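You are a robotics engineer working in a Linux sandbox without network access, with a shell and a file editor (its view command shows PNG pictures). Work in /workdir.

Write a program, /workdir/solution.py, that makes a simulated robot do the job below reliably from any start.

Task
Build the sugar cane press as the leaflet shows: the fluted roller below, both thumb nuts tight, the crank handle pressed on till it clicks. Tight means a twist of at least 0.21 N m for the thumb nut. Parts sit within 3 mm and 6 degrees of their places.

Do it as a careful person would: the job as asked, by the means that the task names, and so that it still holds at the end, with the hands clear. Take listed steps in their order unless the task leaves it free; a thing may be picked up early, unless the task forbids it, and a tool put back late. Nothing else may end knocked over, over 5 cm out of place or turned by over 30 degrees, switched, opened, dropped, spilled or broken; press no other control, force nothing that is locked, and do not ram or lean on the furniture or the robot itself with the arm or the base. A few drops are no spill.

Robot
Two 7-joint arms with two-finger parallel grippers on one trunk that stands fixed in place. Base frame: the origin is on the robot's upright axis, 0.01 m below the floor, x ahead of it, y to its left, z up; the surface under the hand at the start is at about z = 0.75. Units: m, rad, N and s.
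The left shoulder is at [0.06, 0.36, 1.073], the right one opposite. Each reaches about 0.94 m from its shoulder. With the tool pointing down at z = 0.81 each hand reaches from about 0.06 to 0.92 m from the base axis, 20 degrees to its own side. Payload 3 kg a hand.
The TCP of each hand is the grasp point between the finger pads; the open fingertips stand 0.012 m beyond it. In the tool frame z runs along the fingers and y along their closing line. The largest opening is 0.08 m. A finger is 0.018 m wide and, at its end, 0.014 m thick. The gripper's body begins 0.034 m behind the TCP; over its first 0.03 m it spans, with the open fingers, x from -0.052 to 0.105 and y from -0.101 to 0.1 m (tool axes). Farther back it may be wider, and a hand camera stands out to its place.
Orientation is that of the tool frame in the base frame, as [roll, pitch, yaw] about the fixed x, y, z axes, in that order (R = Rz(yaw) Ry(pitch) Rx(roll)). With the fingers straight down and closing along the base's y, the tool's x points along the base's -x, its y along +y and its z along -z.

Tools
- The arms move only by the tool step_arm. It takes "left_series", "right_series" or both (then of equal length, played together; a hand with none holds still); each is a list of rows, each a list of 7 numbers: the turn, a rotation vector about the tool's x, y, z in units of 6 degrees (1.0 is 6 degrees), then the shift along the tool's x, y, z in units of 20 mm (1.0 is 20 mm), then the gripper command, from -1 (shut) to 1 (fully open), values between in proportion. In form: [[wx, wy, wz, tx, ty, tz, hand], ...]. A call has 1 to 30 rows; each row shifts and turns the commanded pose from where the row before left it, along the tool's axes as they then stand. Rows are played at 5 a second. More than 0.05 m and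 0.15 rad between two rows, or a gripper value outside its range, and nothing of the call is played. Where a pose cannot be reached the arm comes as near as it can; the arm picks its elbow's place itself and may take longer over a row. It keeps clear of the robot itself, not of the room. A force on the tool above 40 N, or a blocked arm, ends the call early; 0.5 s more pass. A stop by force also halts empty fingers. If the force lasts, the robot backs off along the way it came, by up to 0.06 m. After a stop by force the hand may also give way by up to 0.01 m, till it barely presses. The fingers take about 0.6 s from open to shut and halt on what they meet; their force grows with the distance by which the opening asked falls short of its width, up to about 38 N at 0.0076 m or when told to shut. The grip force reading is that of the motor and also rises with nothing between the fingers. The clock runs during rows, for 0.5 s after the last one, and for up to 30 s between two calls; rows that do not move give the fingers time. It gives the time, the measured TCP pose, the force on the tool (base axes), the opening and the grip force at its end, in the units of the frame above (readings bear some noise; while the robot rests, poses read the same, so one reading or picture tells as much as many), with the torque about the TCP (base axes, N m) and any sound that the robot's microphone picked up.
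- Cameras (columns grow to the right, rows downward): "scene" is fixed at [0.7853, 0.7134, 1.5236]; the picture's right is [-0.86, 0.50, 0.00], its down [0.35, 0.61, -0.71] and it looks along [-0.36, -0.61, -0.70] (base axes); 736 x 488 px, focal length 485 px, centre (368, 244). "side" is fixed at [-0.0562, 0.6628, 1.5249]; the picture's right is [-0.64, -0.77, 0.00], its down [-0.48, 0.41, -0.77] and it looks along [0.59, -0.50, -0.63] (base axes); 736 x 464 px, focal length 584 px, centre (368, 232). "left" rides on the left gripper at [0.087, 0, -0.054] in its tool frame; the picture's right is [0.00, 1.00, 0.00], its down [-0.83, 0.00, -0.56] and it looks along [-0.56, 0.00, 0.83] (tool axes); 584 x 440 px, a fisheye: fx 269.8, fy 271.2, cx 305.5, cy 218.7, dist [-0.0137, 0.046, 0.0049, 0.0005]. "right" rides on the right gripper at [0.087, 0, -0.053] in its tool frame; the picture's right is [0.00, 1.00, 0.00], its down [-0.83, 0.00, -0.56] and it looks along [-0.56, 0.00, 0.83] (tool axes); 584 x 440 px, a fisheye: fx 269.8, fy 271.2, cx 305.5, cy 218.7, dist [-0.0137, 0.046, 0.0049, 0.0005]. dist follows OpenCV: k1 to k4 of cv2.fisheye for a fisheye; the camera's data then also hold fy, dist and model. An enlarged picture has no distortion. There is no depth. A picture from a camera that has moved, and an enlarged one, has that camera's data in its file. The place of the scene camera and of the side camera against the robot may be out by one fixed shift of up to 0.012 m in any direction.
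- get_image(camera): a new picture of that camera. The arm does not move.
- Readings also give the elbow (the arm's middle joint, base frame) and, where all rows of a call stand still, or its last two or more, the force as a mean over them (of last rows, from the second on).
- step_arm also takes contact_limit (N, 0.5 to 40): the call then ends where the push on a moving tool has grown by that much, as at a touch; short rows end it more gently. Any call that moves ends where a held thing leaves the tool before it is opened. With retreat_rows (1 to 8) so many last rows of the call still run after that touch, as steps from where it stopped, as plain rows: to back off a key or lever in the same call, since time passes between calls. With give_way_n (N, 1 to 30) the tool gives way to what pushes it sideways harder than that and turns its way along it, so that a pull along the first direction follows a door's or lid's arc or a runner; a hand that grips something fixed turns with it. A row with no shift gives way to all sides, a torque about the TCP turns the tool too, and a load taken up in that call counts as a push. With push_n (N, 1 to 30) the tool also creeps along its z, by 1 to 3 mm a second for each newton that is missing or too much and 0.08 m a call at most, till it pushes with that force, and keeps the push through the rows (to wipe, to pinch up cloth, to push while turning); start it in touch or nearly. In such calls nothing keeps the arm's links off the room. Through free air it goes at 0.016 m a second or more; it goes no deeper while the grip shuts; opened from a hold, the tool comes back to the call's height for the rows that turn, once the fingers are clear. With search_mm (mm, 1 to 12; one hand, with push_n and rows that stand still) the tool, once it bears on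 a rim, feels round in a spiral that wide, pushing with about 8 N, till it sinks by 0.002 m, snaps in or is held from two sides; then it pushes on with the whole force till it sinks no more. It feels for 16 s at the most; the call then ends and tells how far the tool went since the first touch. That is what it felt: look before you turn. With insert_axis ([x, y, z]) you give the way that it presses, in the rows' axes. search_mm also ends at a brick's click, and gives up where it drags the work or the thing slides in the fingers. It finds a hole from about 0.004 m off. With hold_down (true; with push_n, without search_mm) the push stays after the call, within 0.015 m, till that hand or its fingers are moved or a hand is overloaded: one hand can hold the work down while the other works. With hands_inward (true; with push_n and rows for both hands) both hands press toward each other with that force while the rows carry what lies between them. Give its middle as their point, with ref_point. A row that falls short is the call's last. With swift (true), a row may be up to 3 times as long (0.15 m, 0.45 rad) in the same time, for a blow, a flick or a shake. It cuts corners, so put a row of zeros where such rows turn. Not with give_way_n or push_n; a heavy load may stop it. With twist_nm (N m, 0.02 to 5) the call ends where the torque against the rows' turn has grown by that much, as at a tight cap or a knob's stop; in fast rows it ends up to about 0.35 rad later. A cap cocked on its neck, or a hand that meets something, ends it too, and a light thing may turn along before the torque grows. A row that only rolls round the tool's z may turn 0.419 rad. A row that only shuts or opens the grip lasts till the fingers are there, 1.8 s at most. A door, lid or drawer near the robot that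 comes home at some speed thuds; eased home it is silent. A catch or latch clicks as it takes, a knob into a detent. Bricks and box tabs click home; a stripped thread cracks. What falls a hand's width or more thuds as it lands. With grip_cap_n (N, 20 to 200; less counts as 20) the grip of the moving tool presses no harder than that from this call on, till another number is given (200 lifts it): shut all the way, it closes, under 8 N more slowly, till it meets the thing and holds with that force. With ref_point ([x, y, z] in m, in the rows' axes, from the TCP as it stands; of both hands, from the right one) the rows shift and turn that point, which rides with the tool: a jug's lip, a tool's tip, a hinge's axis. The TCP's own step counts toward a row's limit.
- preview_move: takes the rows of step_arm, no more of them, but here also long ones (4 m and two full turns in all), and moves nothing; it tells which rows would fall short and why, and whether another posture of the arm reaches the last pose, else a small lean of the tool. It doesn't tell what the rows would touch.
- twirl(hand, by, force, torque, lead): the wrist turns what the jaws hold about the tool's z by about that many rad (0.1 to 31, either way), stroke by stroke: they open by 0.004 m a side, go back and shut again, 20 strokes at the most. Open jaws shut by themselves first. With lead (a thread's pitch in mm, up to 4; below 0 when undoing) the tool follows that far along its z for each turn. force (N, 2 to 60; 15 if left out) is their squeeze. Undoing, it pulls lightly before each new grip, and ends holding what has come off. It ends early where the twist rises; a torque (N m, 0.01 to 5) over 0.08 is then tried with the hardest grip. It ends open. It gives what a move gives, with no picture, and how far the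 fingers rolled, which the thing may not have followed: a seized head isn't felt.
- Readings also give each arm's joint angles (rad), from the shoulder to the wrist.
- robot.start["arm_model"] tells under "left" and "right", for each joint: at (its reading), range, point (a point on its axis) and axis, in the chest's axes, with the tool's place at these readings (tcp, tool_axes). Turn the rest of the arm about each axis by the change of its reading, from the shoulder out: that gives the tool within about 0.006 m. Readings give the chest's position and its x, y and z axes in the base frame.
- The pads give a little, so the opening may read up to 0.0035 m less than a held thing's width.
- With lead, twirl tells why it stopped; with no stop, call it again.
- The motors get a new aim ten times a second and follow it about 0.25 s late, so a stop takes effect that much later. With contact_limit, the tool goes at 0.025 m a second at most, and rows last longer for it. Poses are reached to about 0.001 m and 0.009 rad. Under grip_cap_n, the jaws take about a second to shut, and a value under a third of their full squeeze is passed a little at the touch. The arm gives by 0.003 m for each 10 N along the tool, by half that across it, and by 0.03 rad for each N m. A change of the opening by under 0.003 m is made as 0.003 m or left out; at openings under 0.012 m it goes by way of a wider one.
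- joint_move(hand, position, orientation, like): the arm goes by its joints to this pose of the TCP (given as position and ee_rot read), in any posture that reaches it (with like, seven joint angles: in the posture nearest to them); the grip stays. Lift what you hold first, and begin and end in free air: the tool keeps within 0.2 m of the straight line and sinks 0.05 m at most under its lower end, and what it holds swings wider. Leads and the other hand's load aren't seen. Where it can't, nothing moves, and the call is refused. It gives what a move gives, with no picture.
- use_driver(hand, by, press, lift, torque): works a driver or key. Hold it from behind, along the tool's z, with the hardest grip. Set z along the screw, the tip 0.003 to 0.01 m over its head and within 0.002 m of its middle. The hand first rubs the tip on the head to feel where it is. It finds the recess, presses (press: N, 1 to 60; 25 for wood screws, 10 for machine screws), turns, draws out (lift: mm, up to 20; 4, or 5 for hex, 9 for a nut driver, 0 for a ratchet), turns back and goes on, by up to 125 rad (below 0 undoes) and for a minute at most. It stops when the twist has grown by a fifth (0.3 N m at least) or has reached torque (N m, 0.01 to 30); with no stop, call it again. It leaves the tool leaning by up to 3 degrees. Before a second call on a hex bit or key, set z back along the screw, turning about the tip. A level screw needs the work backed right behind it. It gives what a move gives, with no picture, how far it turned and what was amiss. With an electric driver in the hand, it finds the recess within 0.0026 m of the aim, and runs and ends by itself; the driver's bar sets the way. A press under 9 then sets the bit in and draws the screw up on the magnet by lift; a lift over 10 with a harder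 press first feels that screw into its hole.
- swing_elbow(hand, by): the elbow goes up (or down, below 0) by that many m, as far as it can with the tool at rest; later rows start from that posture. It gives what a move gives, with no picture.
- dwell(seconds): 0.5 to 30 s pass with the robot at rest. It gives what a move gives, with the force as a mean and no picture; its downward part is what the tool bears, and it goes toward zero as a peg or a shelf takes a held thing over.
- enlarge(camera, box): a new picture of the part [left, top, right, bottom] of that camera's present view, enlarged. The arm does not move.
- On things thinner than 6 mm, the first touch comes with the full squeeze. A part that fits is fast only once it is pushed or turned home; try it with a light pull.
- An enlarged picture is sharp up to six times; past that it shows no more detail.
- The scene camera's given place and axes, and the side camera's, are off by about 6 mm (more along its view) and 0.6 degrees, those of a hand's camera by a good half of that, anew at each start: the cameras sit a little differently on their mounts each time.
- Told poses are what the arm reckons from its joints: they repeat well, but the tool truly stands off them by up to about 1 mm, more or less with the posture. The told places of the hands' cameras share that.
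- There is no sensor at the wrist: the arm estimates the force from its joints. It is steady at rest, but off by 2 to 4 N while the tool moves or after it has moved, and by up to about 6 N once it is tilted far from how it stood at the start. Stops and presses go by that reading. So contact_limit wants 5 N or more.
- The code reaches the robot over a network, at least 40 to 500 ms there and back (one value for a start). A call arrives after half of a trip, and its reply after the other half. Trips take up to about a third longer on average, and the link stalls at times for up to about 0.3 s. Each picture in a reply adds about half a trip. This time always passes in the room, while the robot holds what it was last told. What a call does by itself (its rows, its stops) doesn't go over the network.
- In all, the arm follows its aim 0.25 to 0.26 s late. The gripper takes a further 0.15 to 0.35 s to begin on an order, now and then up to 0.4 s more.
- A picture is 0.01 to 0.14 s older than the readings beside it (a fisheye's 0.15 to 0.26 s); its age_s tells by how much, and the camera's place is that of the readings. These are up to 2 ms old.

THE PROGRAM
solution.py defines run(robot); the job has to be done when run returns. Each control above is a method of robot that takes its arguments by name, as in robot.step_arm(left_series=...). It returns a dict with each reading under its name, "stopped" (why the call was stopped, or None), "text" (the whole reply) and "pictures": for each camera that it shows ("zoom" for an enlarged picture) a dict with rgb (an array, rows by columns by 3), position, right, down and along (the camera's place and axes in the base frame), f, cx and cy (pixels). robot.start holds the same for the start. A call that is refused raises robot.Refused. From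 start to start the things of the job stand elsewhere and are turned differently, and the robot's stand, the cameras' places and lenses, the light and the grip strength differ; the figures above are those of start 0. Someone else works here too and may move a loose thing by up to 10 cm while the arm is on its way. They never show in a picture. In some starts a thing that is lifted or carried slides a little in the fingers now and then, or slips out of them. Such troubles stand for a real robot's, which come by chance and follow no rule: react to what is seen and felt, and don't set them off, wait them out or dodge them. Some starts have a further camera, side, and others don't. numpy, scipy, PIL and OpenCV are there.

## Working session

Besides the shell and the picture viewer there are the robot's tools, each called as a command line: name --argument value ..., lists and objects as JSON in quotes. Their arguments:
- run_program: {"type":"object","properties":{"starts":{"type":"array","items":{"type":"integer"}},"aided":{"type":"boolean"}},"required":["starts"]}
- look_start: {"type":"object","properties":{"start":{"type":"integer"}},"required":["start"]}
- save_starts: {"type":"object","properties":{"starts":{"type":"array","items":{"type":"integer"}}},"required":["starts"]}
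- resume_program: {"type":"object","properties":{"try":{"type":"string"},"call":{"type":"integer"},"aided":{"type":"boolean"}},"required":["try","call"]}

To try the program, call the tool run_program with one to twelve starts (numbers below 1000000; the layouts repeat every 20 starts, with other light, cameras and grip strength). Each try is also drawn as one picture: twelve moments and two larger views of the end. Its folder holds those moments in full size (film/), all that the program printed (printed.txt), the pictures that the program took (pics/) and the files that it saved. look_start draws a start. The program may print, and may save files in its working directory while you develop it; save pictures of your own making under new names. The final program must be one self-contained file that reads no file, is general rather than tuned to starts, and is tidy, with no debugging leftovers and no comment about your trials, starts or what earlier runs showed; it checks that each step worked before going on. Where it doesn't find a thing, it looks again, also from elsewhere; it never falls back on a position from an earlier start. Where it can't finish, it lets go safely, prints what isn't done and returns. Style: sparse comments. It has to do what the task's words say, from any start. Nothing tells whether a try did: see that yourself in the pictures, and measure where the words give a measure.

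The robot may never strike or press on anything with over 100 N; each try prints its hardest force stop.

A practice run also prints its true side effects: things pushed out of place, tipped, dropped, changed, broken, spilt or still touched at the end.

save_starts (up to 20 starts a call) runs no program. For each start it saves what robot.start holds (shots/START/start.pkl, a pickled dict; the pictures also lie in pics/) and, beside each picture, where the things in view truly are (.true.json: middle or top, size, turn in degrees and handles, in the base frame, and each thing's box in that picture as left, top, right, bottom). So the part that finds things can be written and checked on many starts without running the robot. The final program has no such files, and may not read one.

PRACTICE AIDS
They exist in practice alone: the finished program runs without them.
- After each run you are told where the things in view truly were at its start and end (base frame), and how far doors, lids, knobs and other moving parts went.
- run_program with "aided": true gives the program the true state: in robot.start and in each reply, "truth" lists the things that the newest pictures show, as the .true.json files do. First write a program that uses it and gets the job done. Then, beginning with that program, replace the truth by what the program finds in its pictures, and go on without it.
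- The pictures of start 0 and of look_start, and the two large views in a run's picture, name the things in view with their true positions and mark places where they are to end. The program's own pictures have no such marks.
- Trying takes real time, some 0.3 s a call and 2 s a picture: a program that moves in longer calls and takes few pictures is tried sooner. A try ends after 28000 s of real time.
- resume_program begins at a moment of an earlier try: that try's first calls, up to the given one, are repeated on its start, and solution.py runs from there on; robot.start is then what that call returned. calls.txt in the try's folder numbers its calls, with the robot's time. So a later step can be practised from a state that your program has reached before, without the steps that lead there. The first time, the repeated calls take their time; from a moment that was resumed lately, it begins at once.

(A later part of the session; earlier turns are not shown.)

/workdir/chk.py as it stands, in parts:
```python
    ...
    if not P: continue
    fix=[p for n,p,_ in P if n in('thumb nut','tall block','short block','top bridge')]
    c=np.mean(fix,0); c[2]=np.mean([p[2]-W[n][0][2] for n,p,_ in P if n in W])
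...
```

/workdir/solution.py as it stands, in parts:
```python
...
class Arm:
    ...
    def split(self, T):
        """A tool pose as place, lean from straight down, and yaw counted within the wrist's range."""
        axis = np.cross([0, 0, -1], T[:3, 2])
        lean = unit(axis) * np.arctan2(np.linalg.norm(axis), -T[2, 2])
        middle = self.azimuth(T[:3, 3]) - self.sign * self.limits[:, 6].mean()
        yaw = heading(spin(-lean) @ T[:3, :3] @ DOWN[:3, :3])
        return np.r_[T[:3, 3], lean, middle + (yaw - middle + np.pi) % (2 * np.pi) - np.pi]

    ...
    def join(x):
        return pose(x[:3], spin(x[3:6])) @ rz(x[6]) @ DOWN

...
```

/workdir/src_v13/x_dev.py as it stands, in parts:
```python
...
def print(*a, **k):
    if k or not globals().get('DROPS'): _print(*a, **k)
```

View /workdir/ends065_0.png

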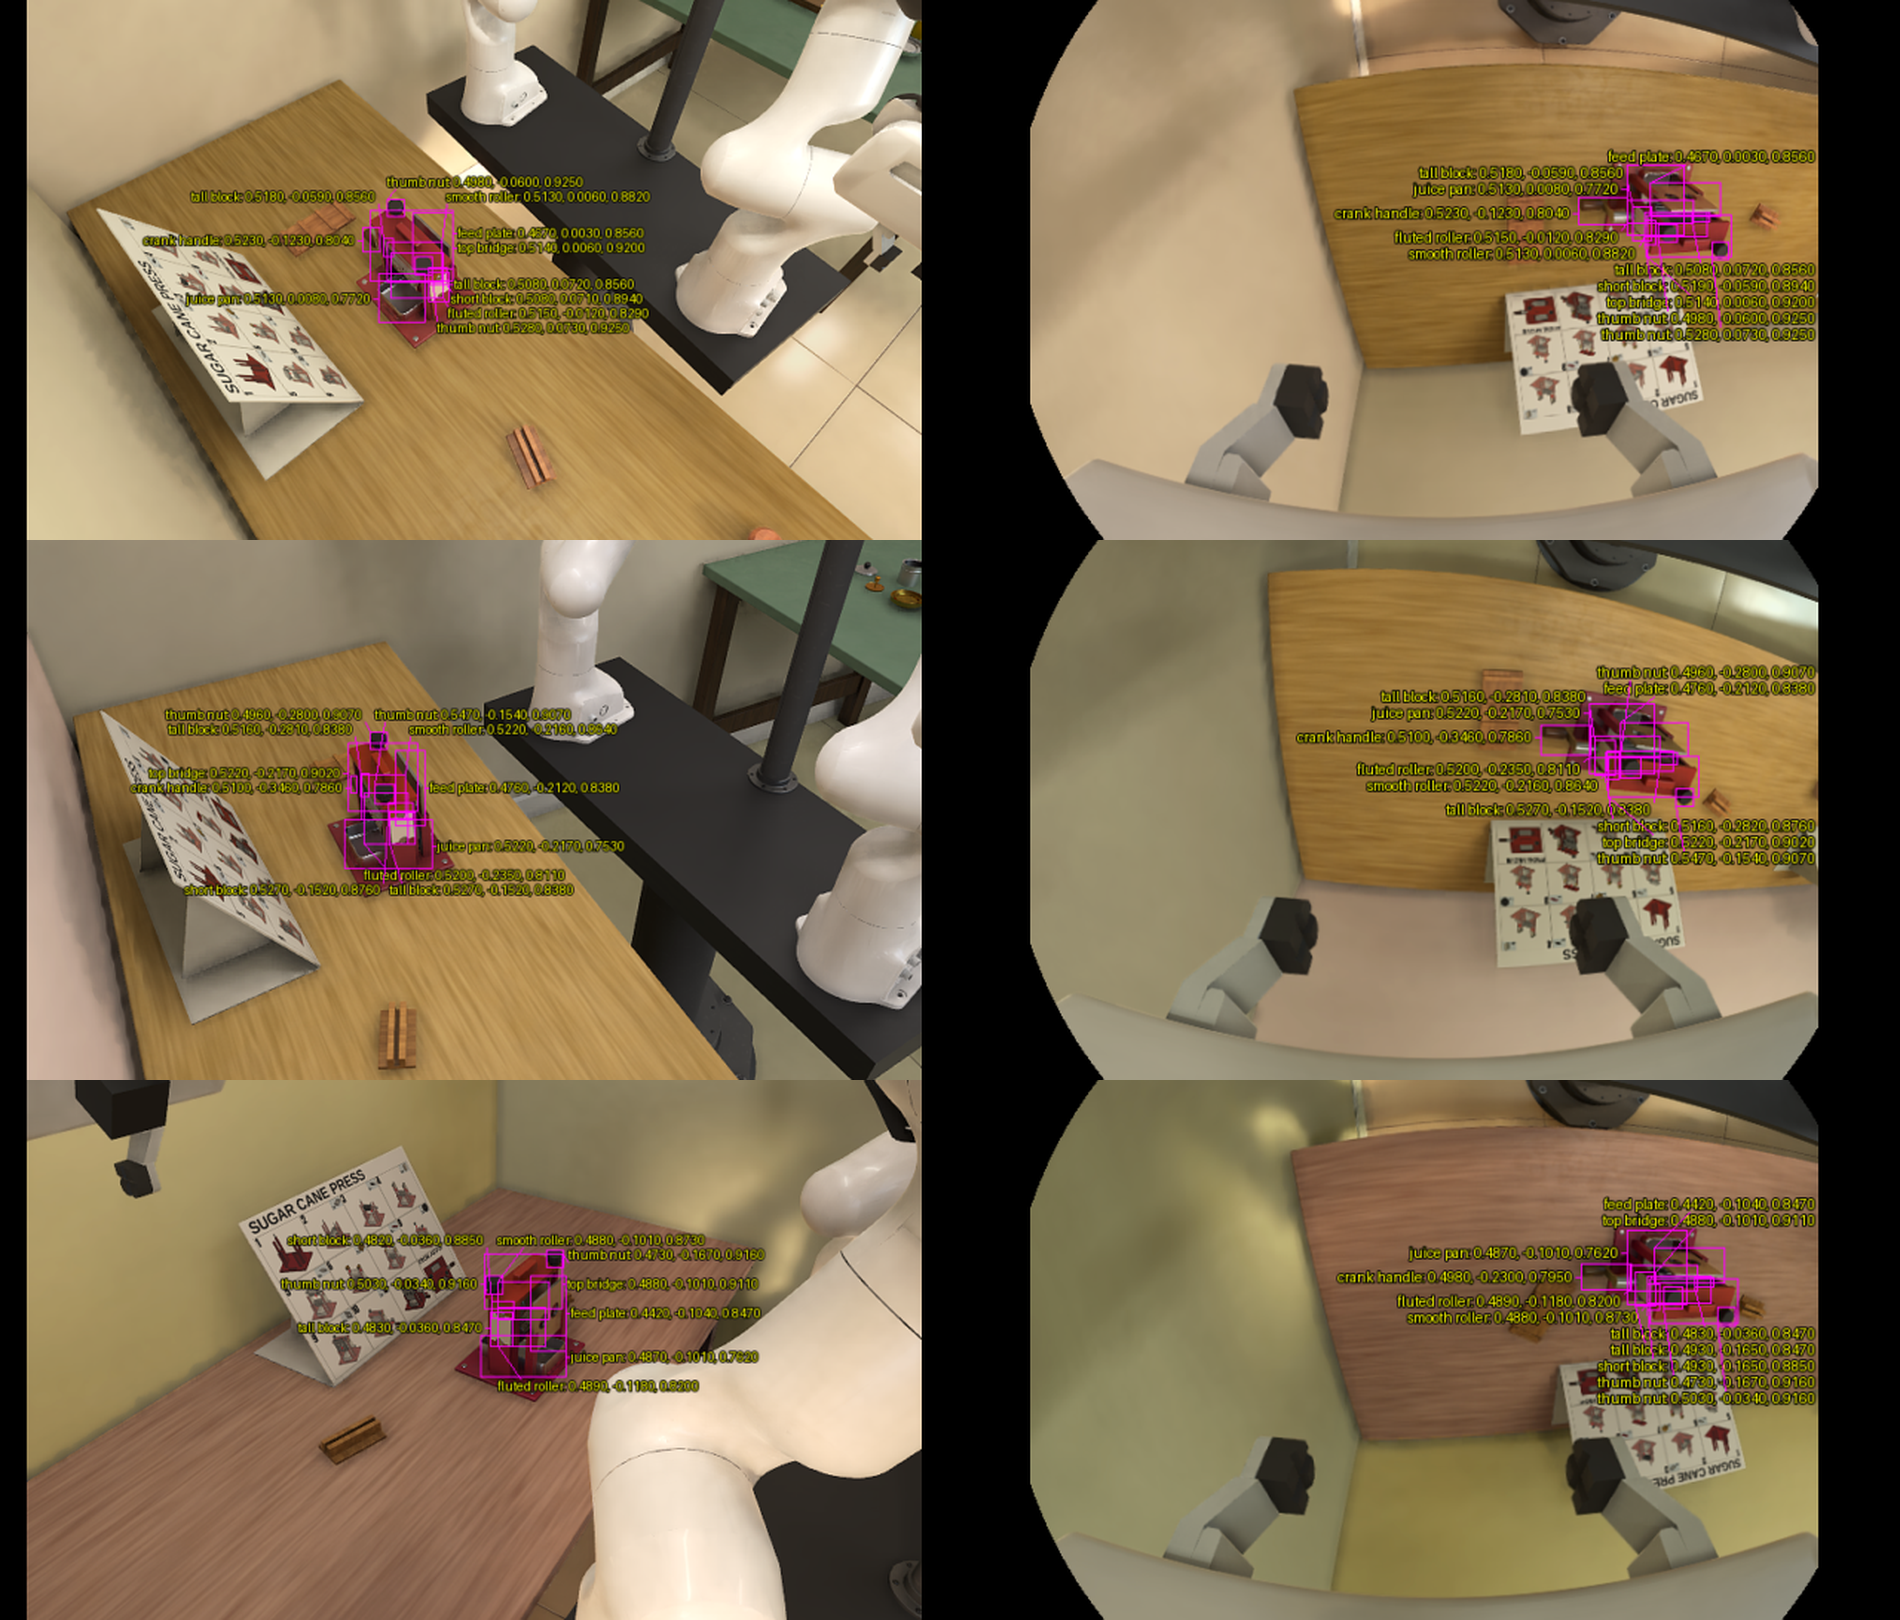

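View /workdir/ends065_1.png

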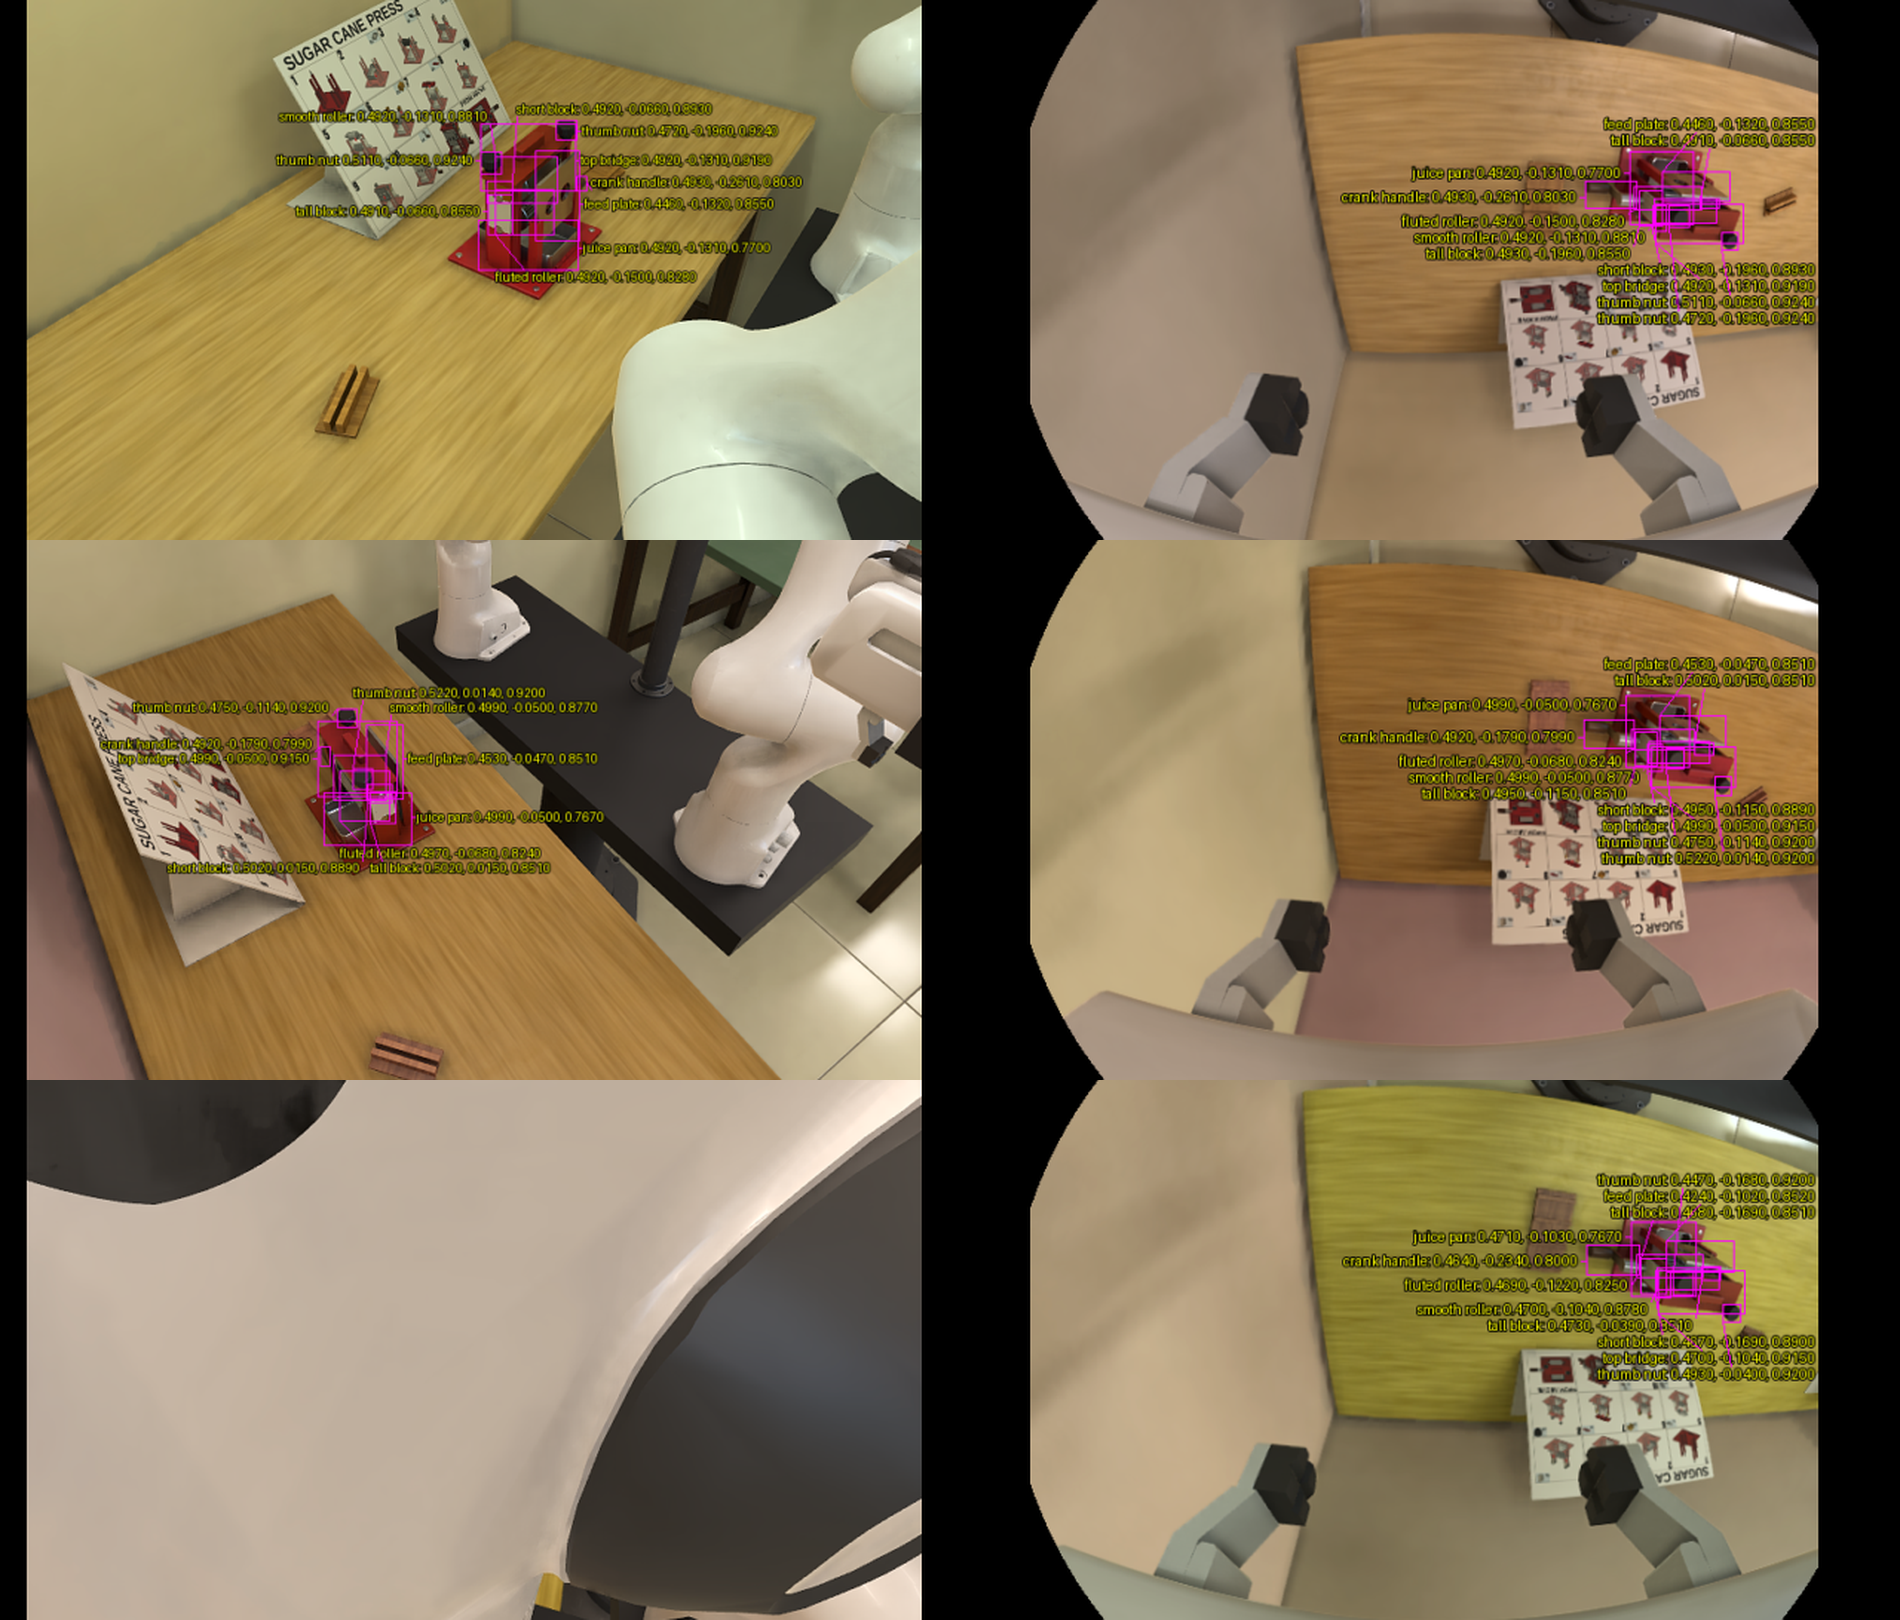

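View /workdir/ends065_2.png

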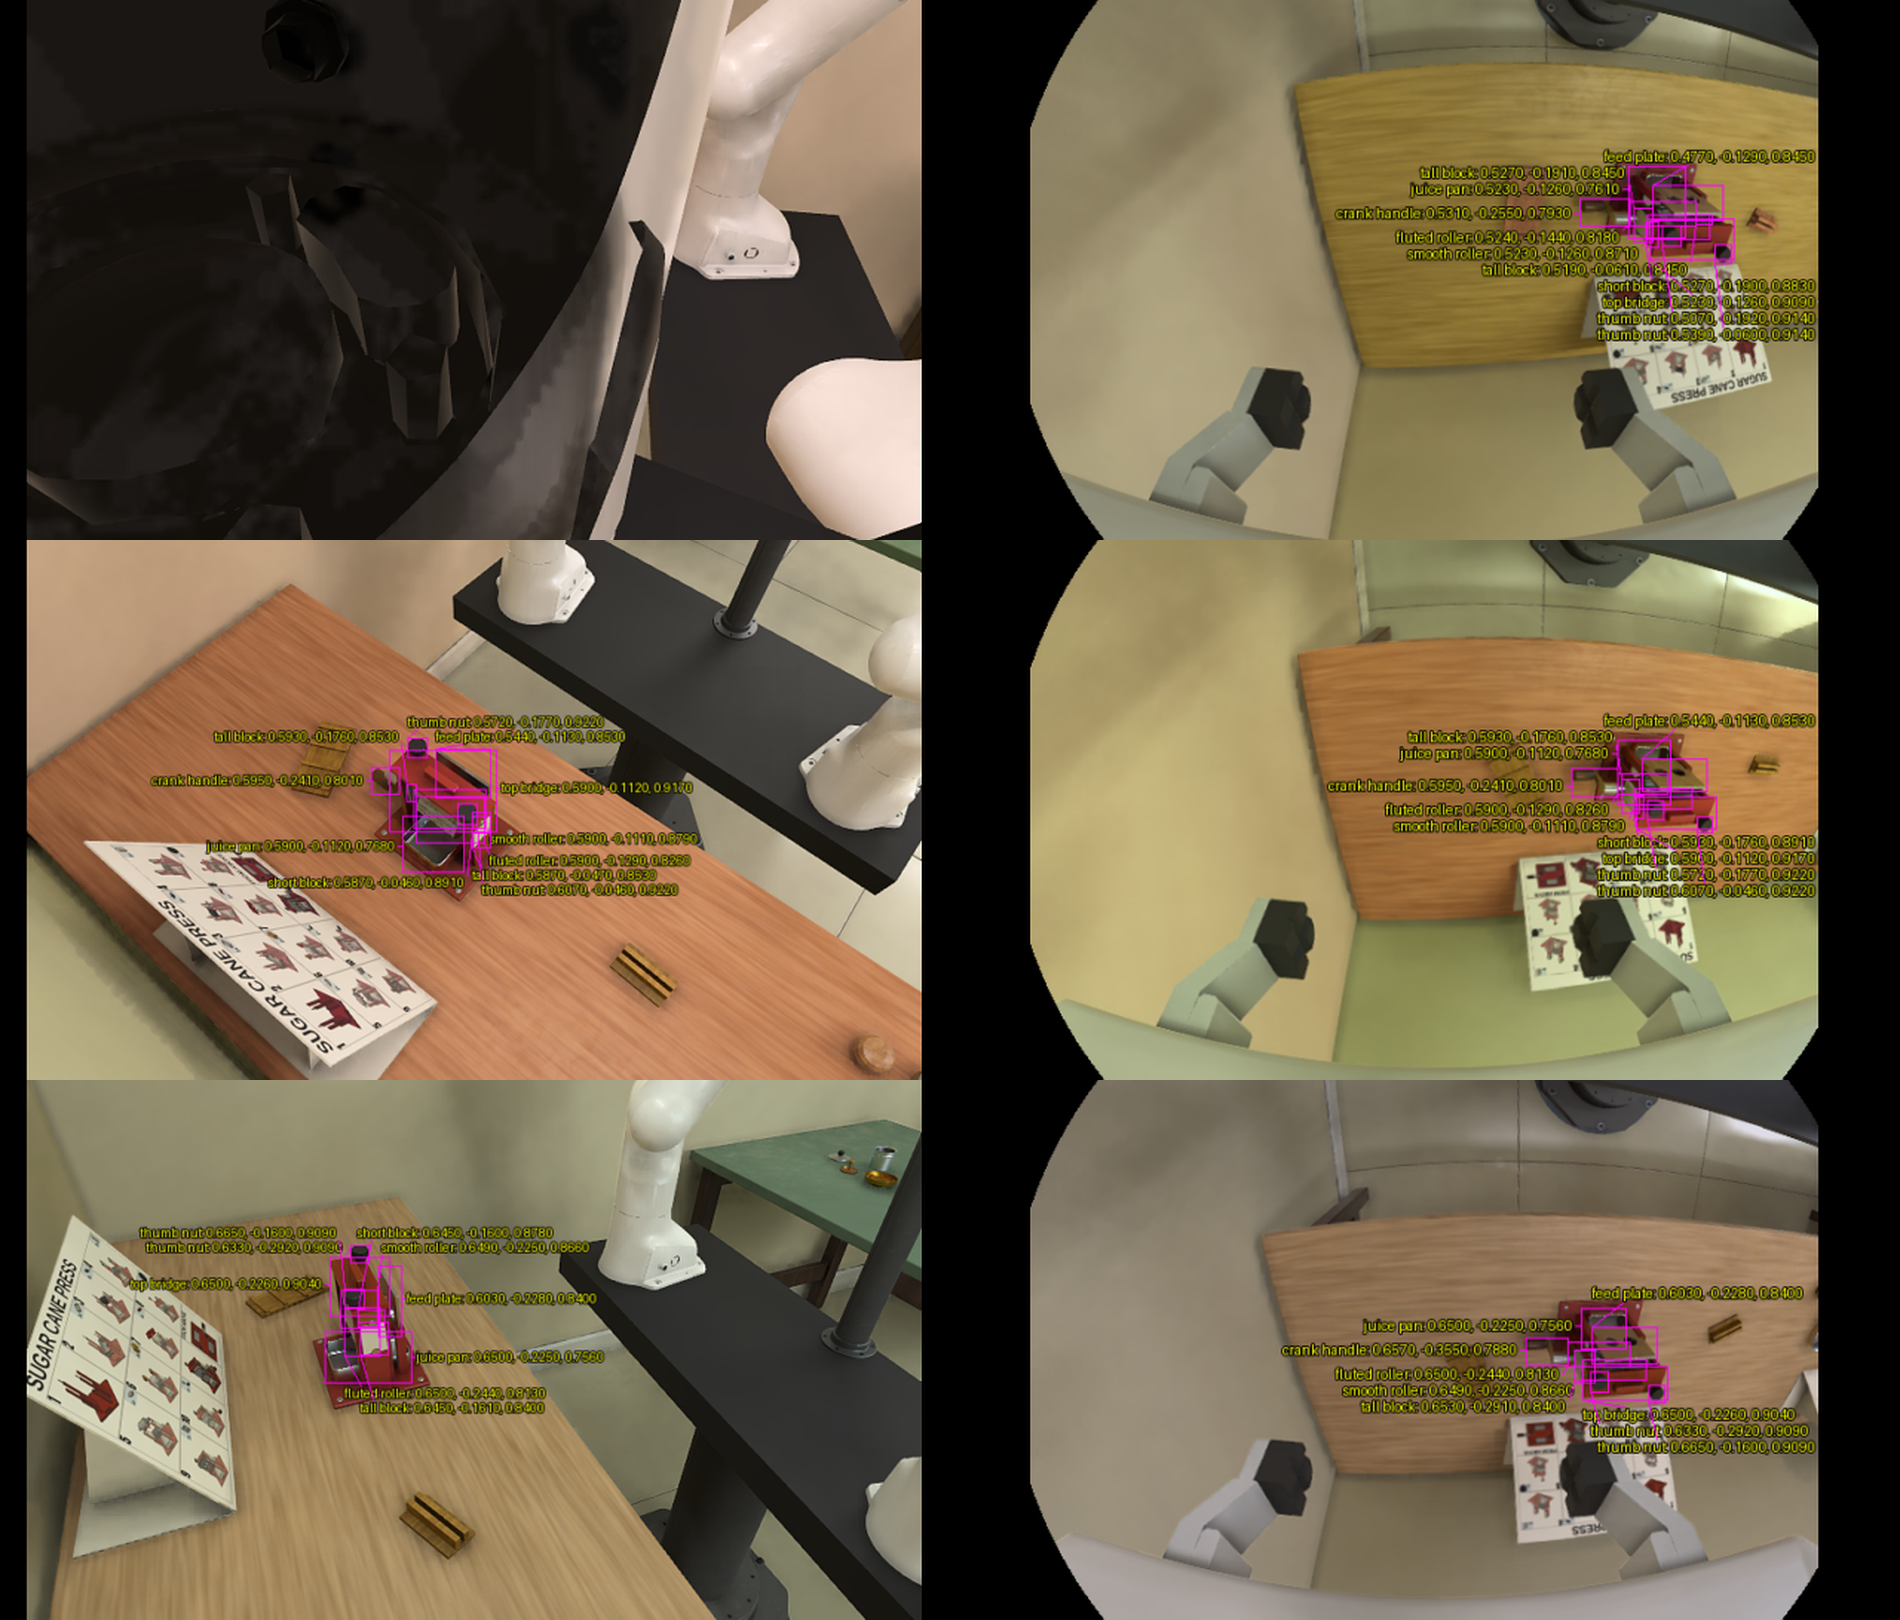

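```bash
cd /workdir && cat > ends065.py <<'EOF'
N=dict(p='juice pan',f='fluted roller',s='smooth roller',T='tall block',S='short block',b='top bridge',e='feed plate',n='thumb nut',c='crank handle')
D={
340:'p513,8,772 f515,-12,829 s513,6,882 T518,-59,856 T508,72,856 S508,71,894 S519,-59,894 b514,6,920 e467,3,856 n498,-60,925 n528,73,925 c523,-123,804',
341:'p522,-217,753 f520,-235,811 s522,-216,864 T516,-281,838 T527,-152,838 S527,-152,876 S516,-282,876 b522,-217,902 e476,-212,838 n496,-280,907 n547,-154,907 c510,-346,786',
342:'p487,-101,762 f489,-118,820 s488,-101,873 T483,-36,847 T493,-165,847 S482,-36,885 S493,-165,885 b488,-101,911 e442,-104,847 n473,-167,916 n503,-34,916 c498,-230,795',
343:'p529,-228,766 f528,-244,823 s529,-227,876 T525,-291,850 T534,-162,850 S524,-292,888 b530,-228,914 e484,-223,850 n505,-290,919 n554,-163,919 c520,-355,798',
344:'p492,-131,770 f492,-150,828 s492,-131,881 T491,-66,855 T493,-196,855 S492,-66,893 S493,-196,893 b492,-131,919 e446,-132,855 n472,-196,924 n511,-66,924 c493,-261,803',
345:'p499,-50,767 f497,-68,824 s499,-50,877 T502,15,851 T495,-115,851 S502,15,889 S495,-115,889 b499,-50,915 e453,-47,851 n475,-114,920 n522,14,920 c492,-179,799',
346:'p471,-103,767 f469,-122,825 s470,-104,878 T468,-169,851 T473,-39,851 S467,-169,890 b470,-104,915 e424,-102,852 n447,-168,920 n493,-40,920 c464,-234,800',
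347:'p523,-126,761 f524,-144,818 s523,-126,871 T527,-191,845 T519,-61,845 S527,-190,883 b523,-126,909 e477,-129,845 n507,-192,914 n539,-60,914 c531,-255,793',
348:'p590,-112,768 f590,-129,826 s590,-111,879 T593,-176,853 T587,-47,853 S587,-46,891 S593,-176,891 b590,-112,917 e544,-113,853 n572,-177,922 n607,-46,922 c595,-241,801',
349:'p650,-225,756 f650,-244,813 s649,-225,866 T645,-161,840 T653,-291,840 S645,-160,878 b650,-226,904 e603,-228,840 n633,-292,909 n665,-160,909 c657,-355,788'}
for s,t in D.items():
    print(f'{s}:',';'.join(f"{N[w[0]]} middle {[int(v)/1000 for v in w[1:].split(',')]}, turned 0" for w in t.split()))
EOF
sed "s/'thumb nut','tall block','short block','top bridge'/'thumb nut','tall block','top bridge'/" chk.py > chk_pos.py
python3 ends065.py | python3 chk_pos.py | sed -E 's#/[0-9]+##g'; for s in 340 349; do cmp solution.py runs/065_start$s/solution.py && echo identical; done
```

```text
340 juice 1.6 flute 1.1 smoot 0.5 tall 0.6 tall 0.8 short 0.4 short 1.1 top 0.9 feed 0.4 thumb 0.3 thumb 0.3 crank 0.2
341 juice 0.9 flute 0.8 smoot 0.9 tall 0.6 tall 0.3 short 0.3 short 0.5 top 0.5 feed 0.9 thumb 0.3 thumb 0.3 crank 0.5
342 juice 1.3 flute 0.4 smoot 0.4 tall 0.3 tall 0.5 short 1.1 short 0.5 top 0.4 feed 0.3 thumb 0.2 thumb 0.3 crank 0.2
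343 juice 1.3 flute 0.5 smoot 0.7 tall 0.7 tall 0.2 short 1.2 top 1.3 feed 0.7 thumb 0.3 thumb 0.4 crank 1.3
344 juice 0.8 flute 1.5 smoot 0.2 tall 0.4 tall 0.8 short 0.7 short 0.8 top 0.3 feed 0.7 thumb 0.4 thumb 0.4 crank 0.5
345 juice 0.4 flute 0.9 smoot 0.4 tall 0.2 tall 0.2 short 0.3 short 0.3 top 0.4 feed 0.6 thumb 0.3 thumb 0.2 crank 0.6
346 juice 1.3 flute 0.7 smoot 0.4 tall 0.9 tall 0.4 short 0.3 top 0.4 feed 0.7 thumb 0.4 thumb 0.4 crank 0.8
347 juice 0.1 flute 0.6 smoot 0.2 tall 0.2 tall 0.2 short 0.9 top 0.1 feed 0.2 thumb 0.1 thumb 0.1 crank 0.5
348 juice 0.9 flute 0.5 smoot 0.6 tall 1.0 tall 0.5 short 0.8 short 1.0 top 0.5 feed 0.4 thumb 0.4 thumb 0.4 crank 0.5
349 juice 1.3 flute 0.6 smoot 1.0 tall 0.3 tall 0.2 short 1.2 top 0.8 feed 0.8 thumb 0.2 thumb 0.3 crank 0.5
identical
identical
```

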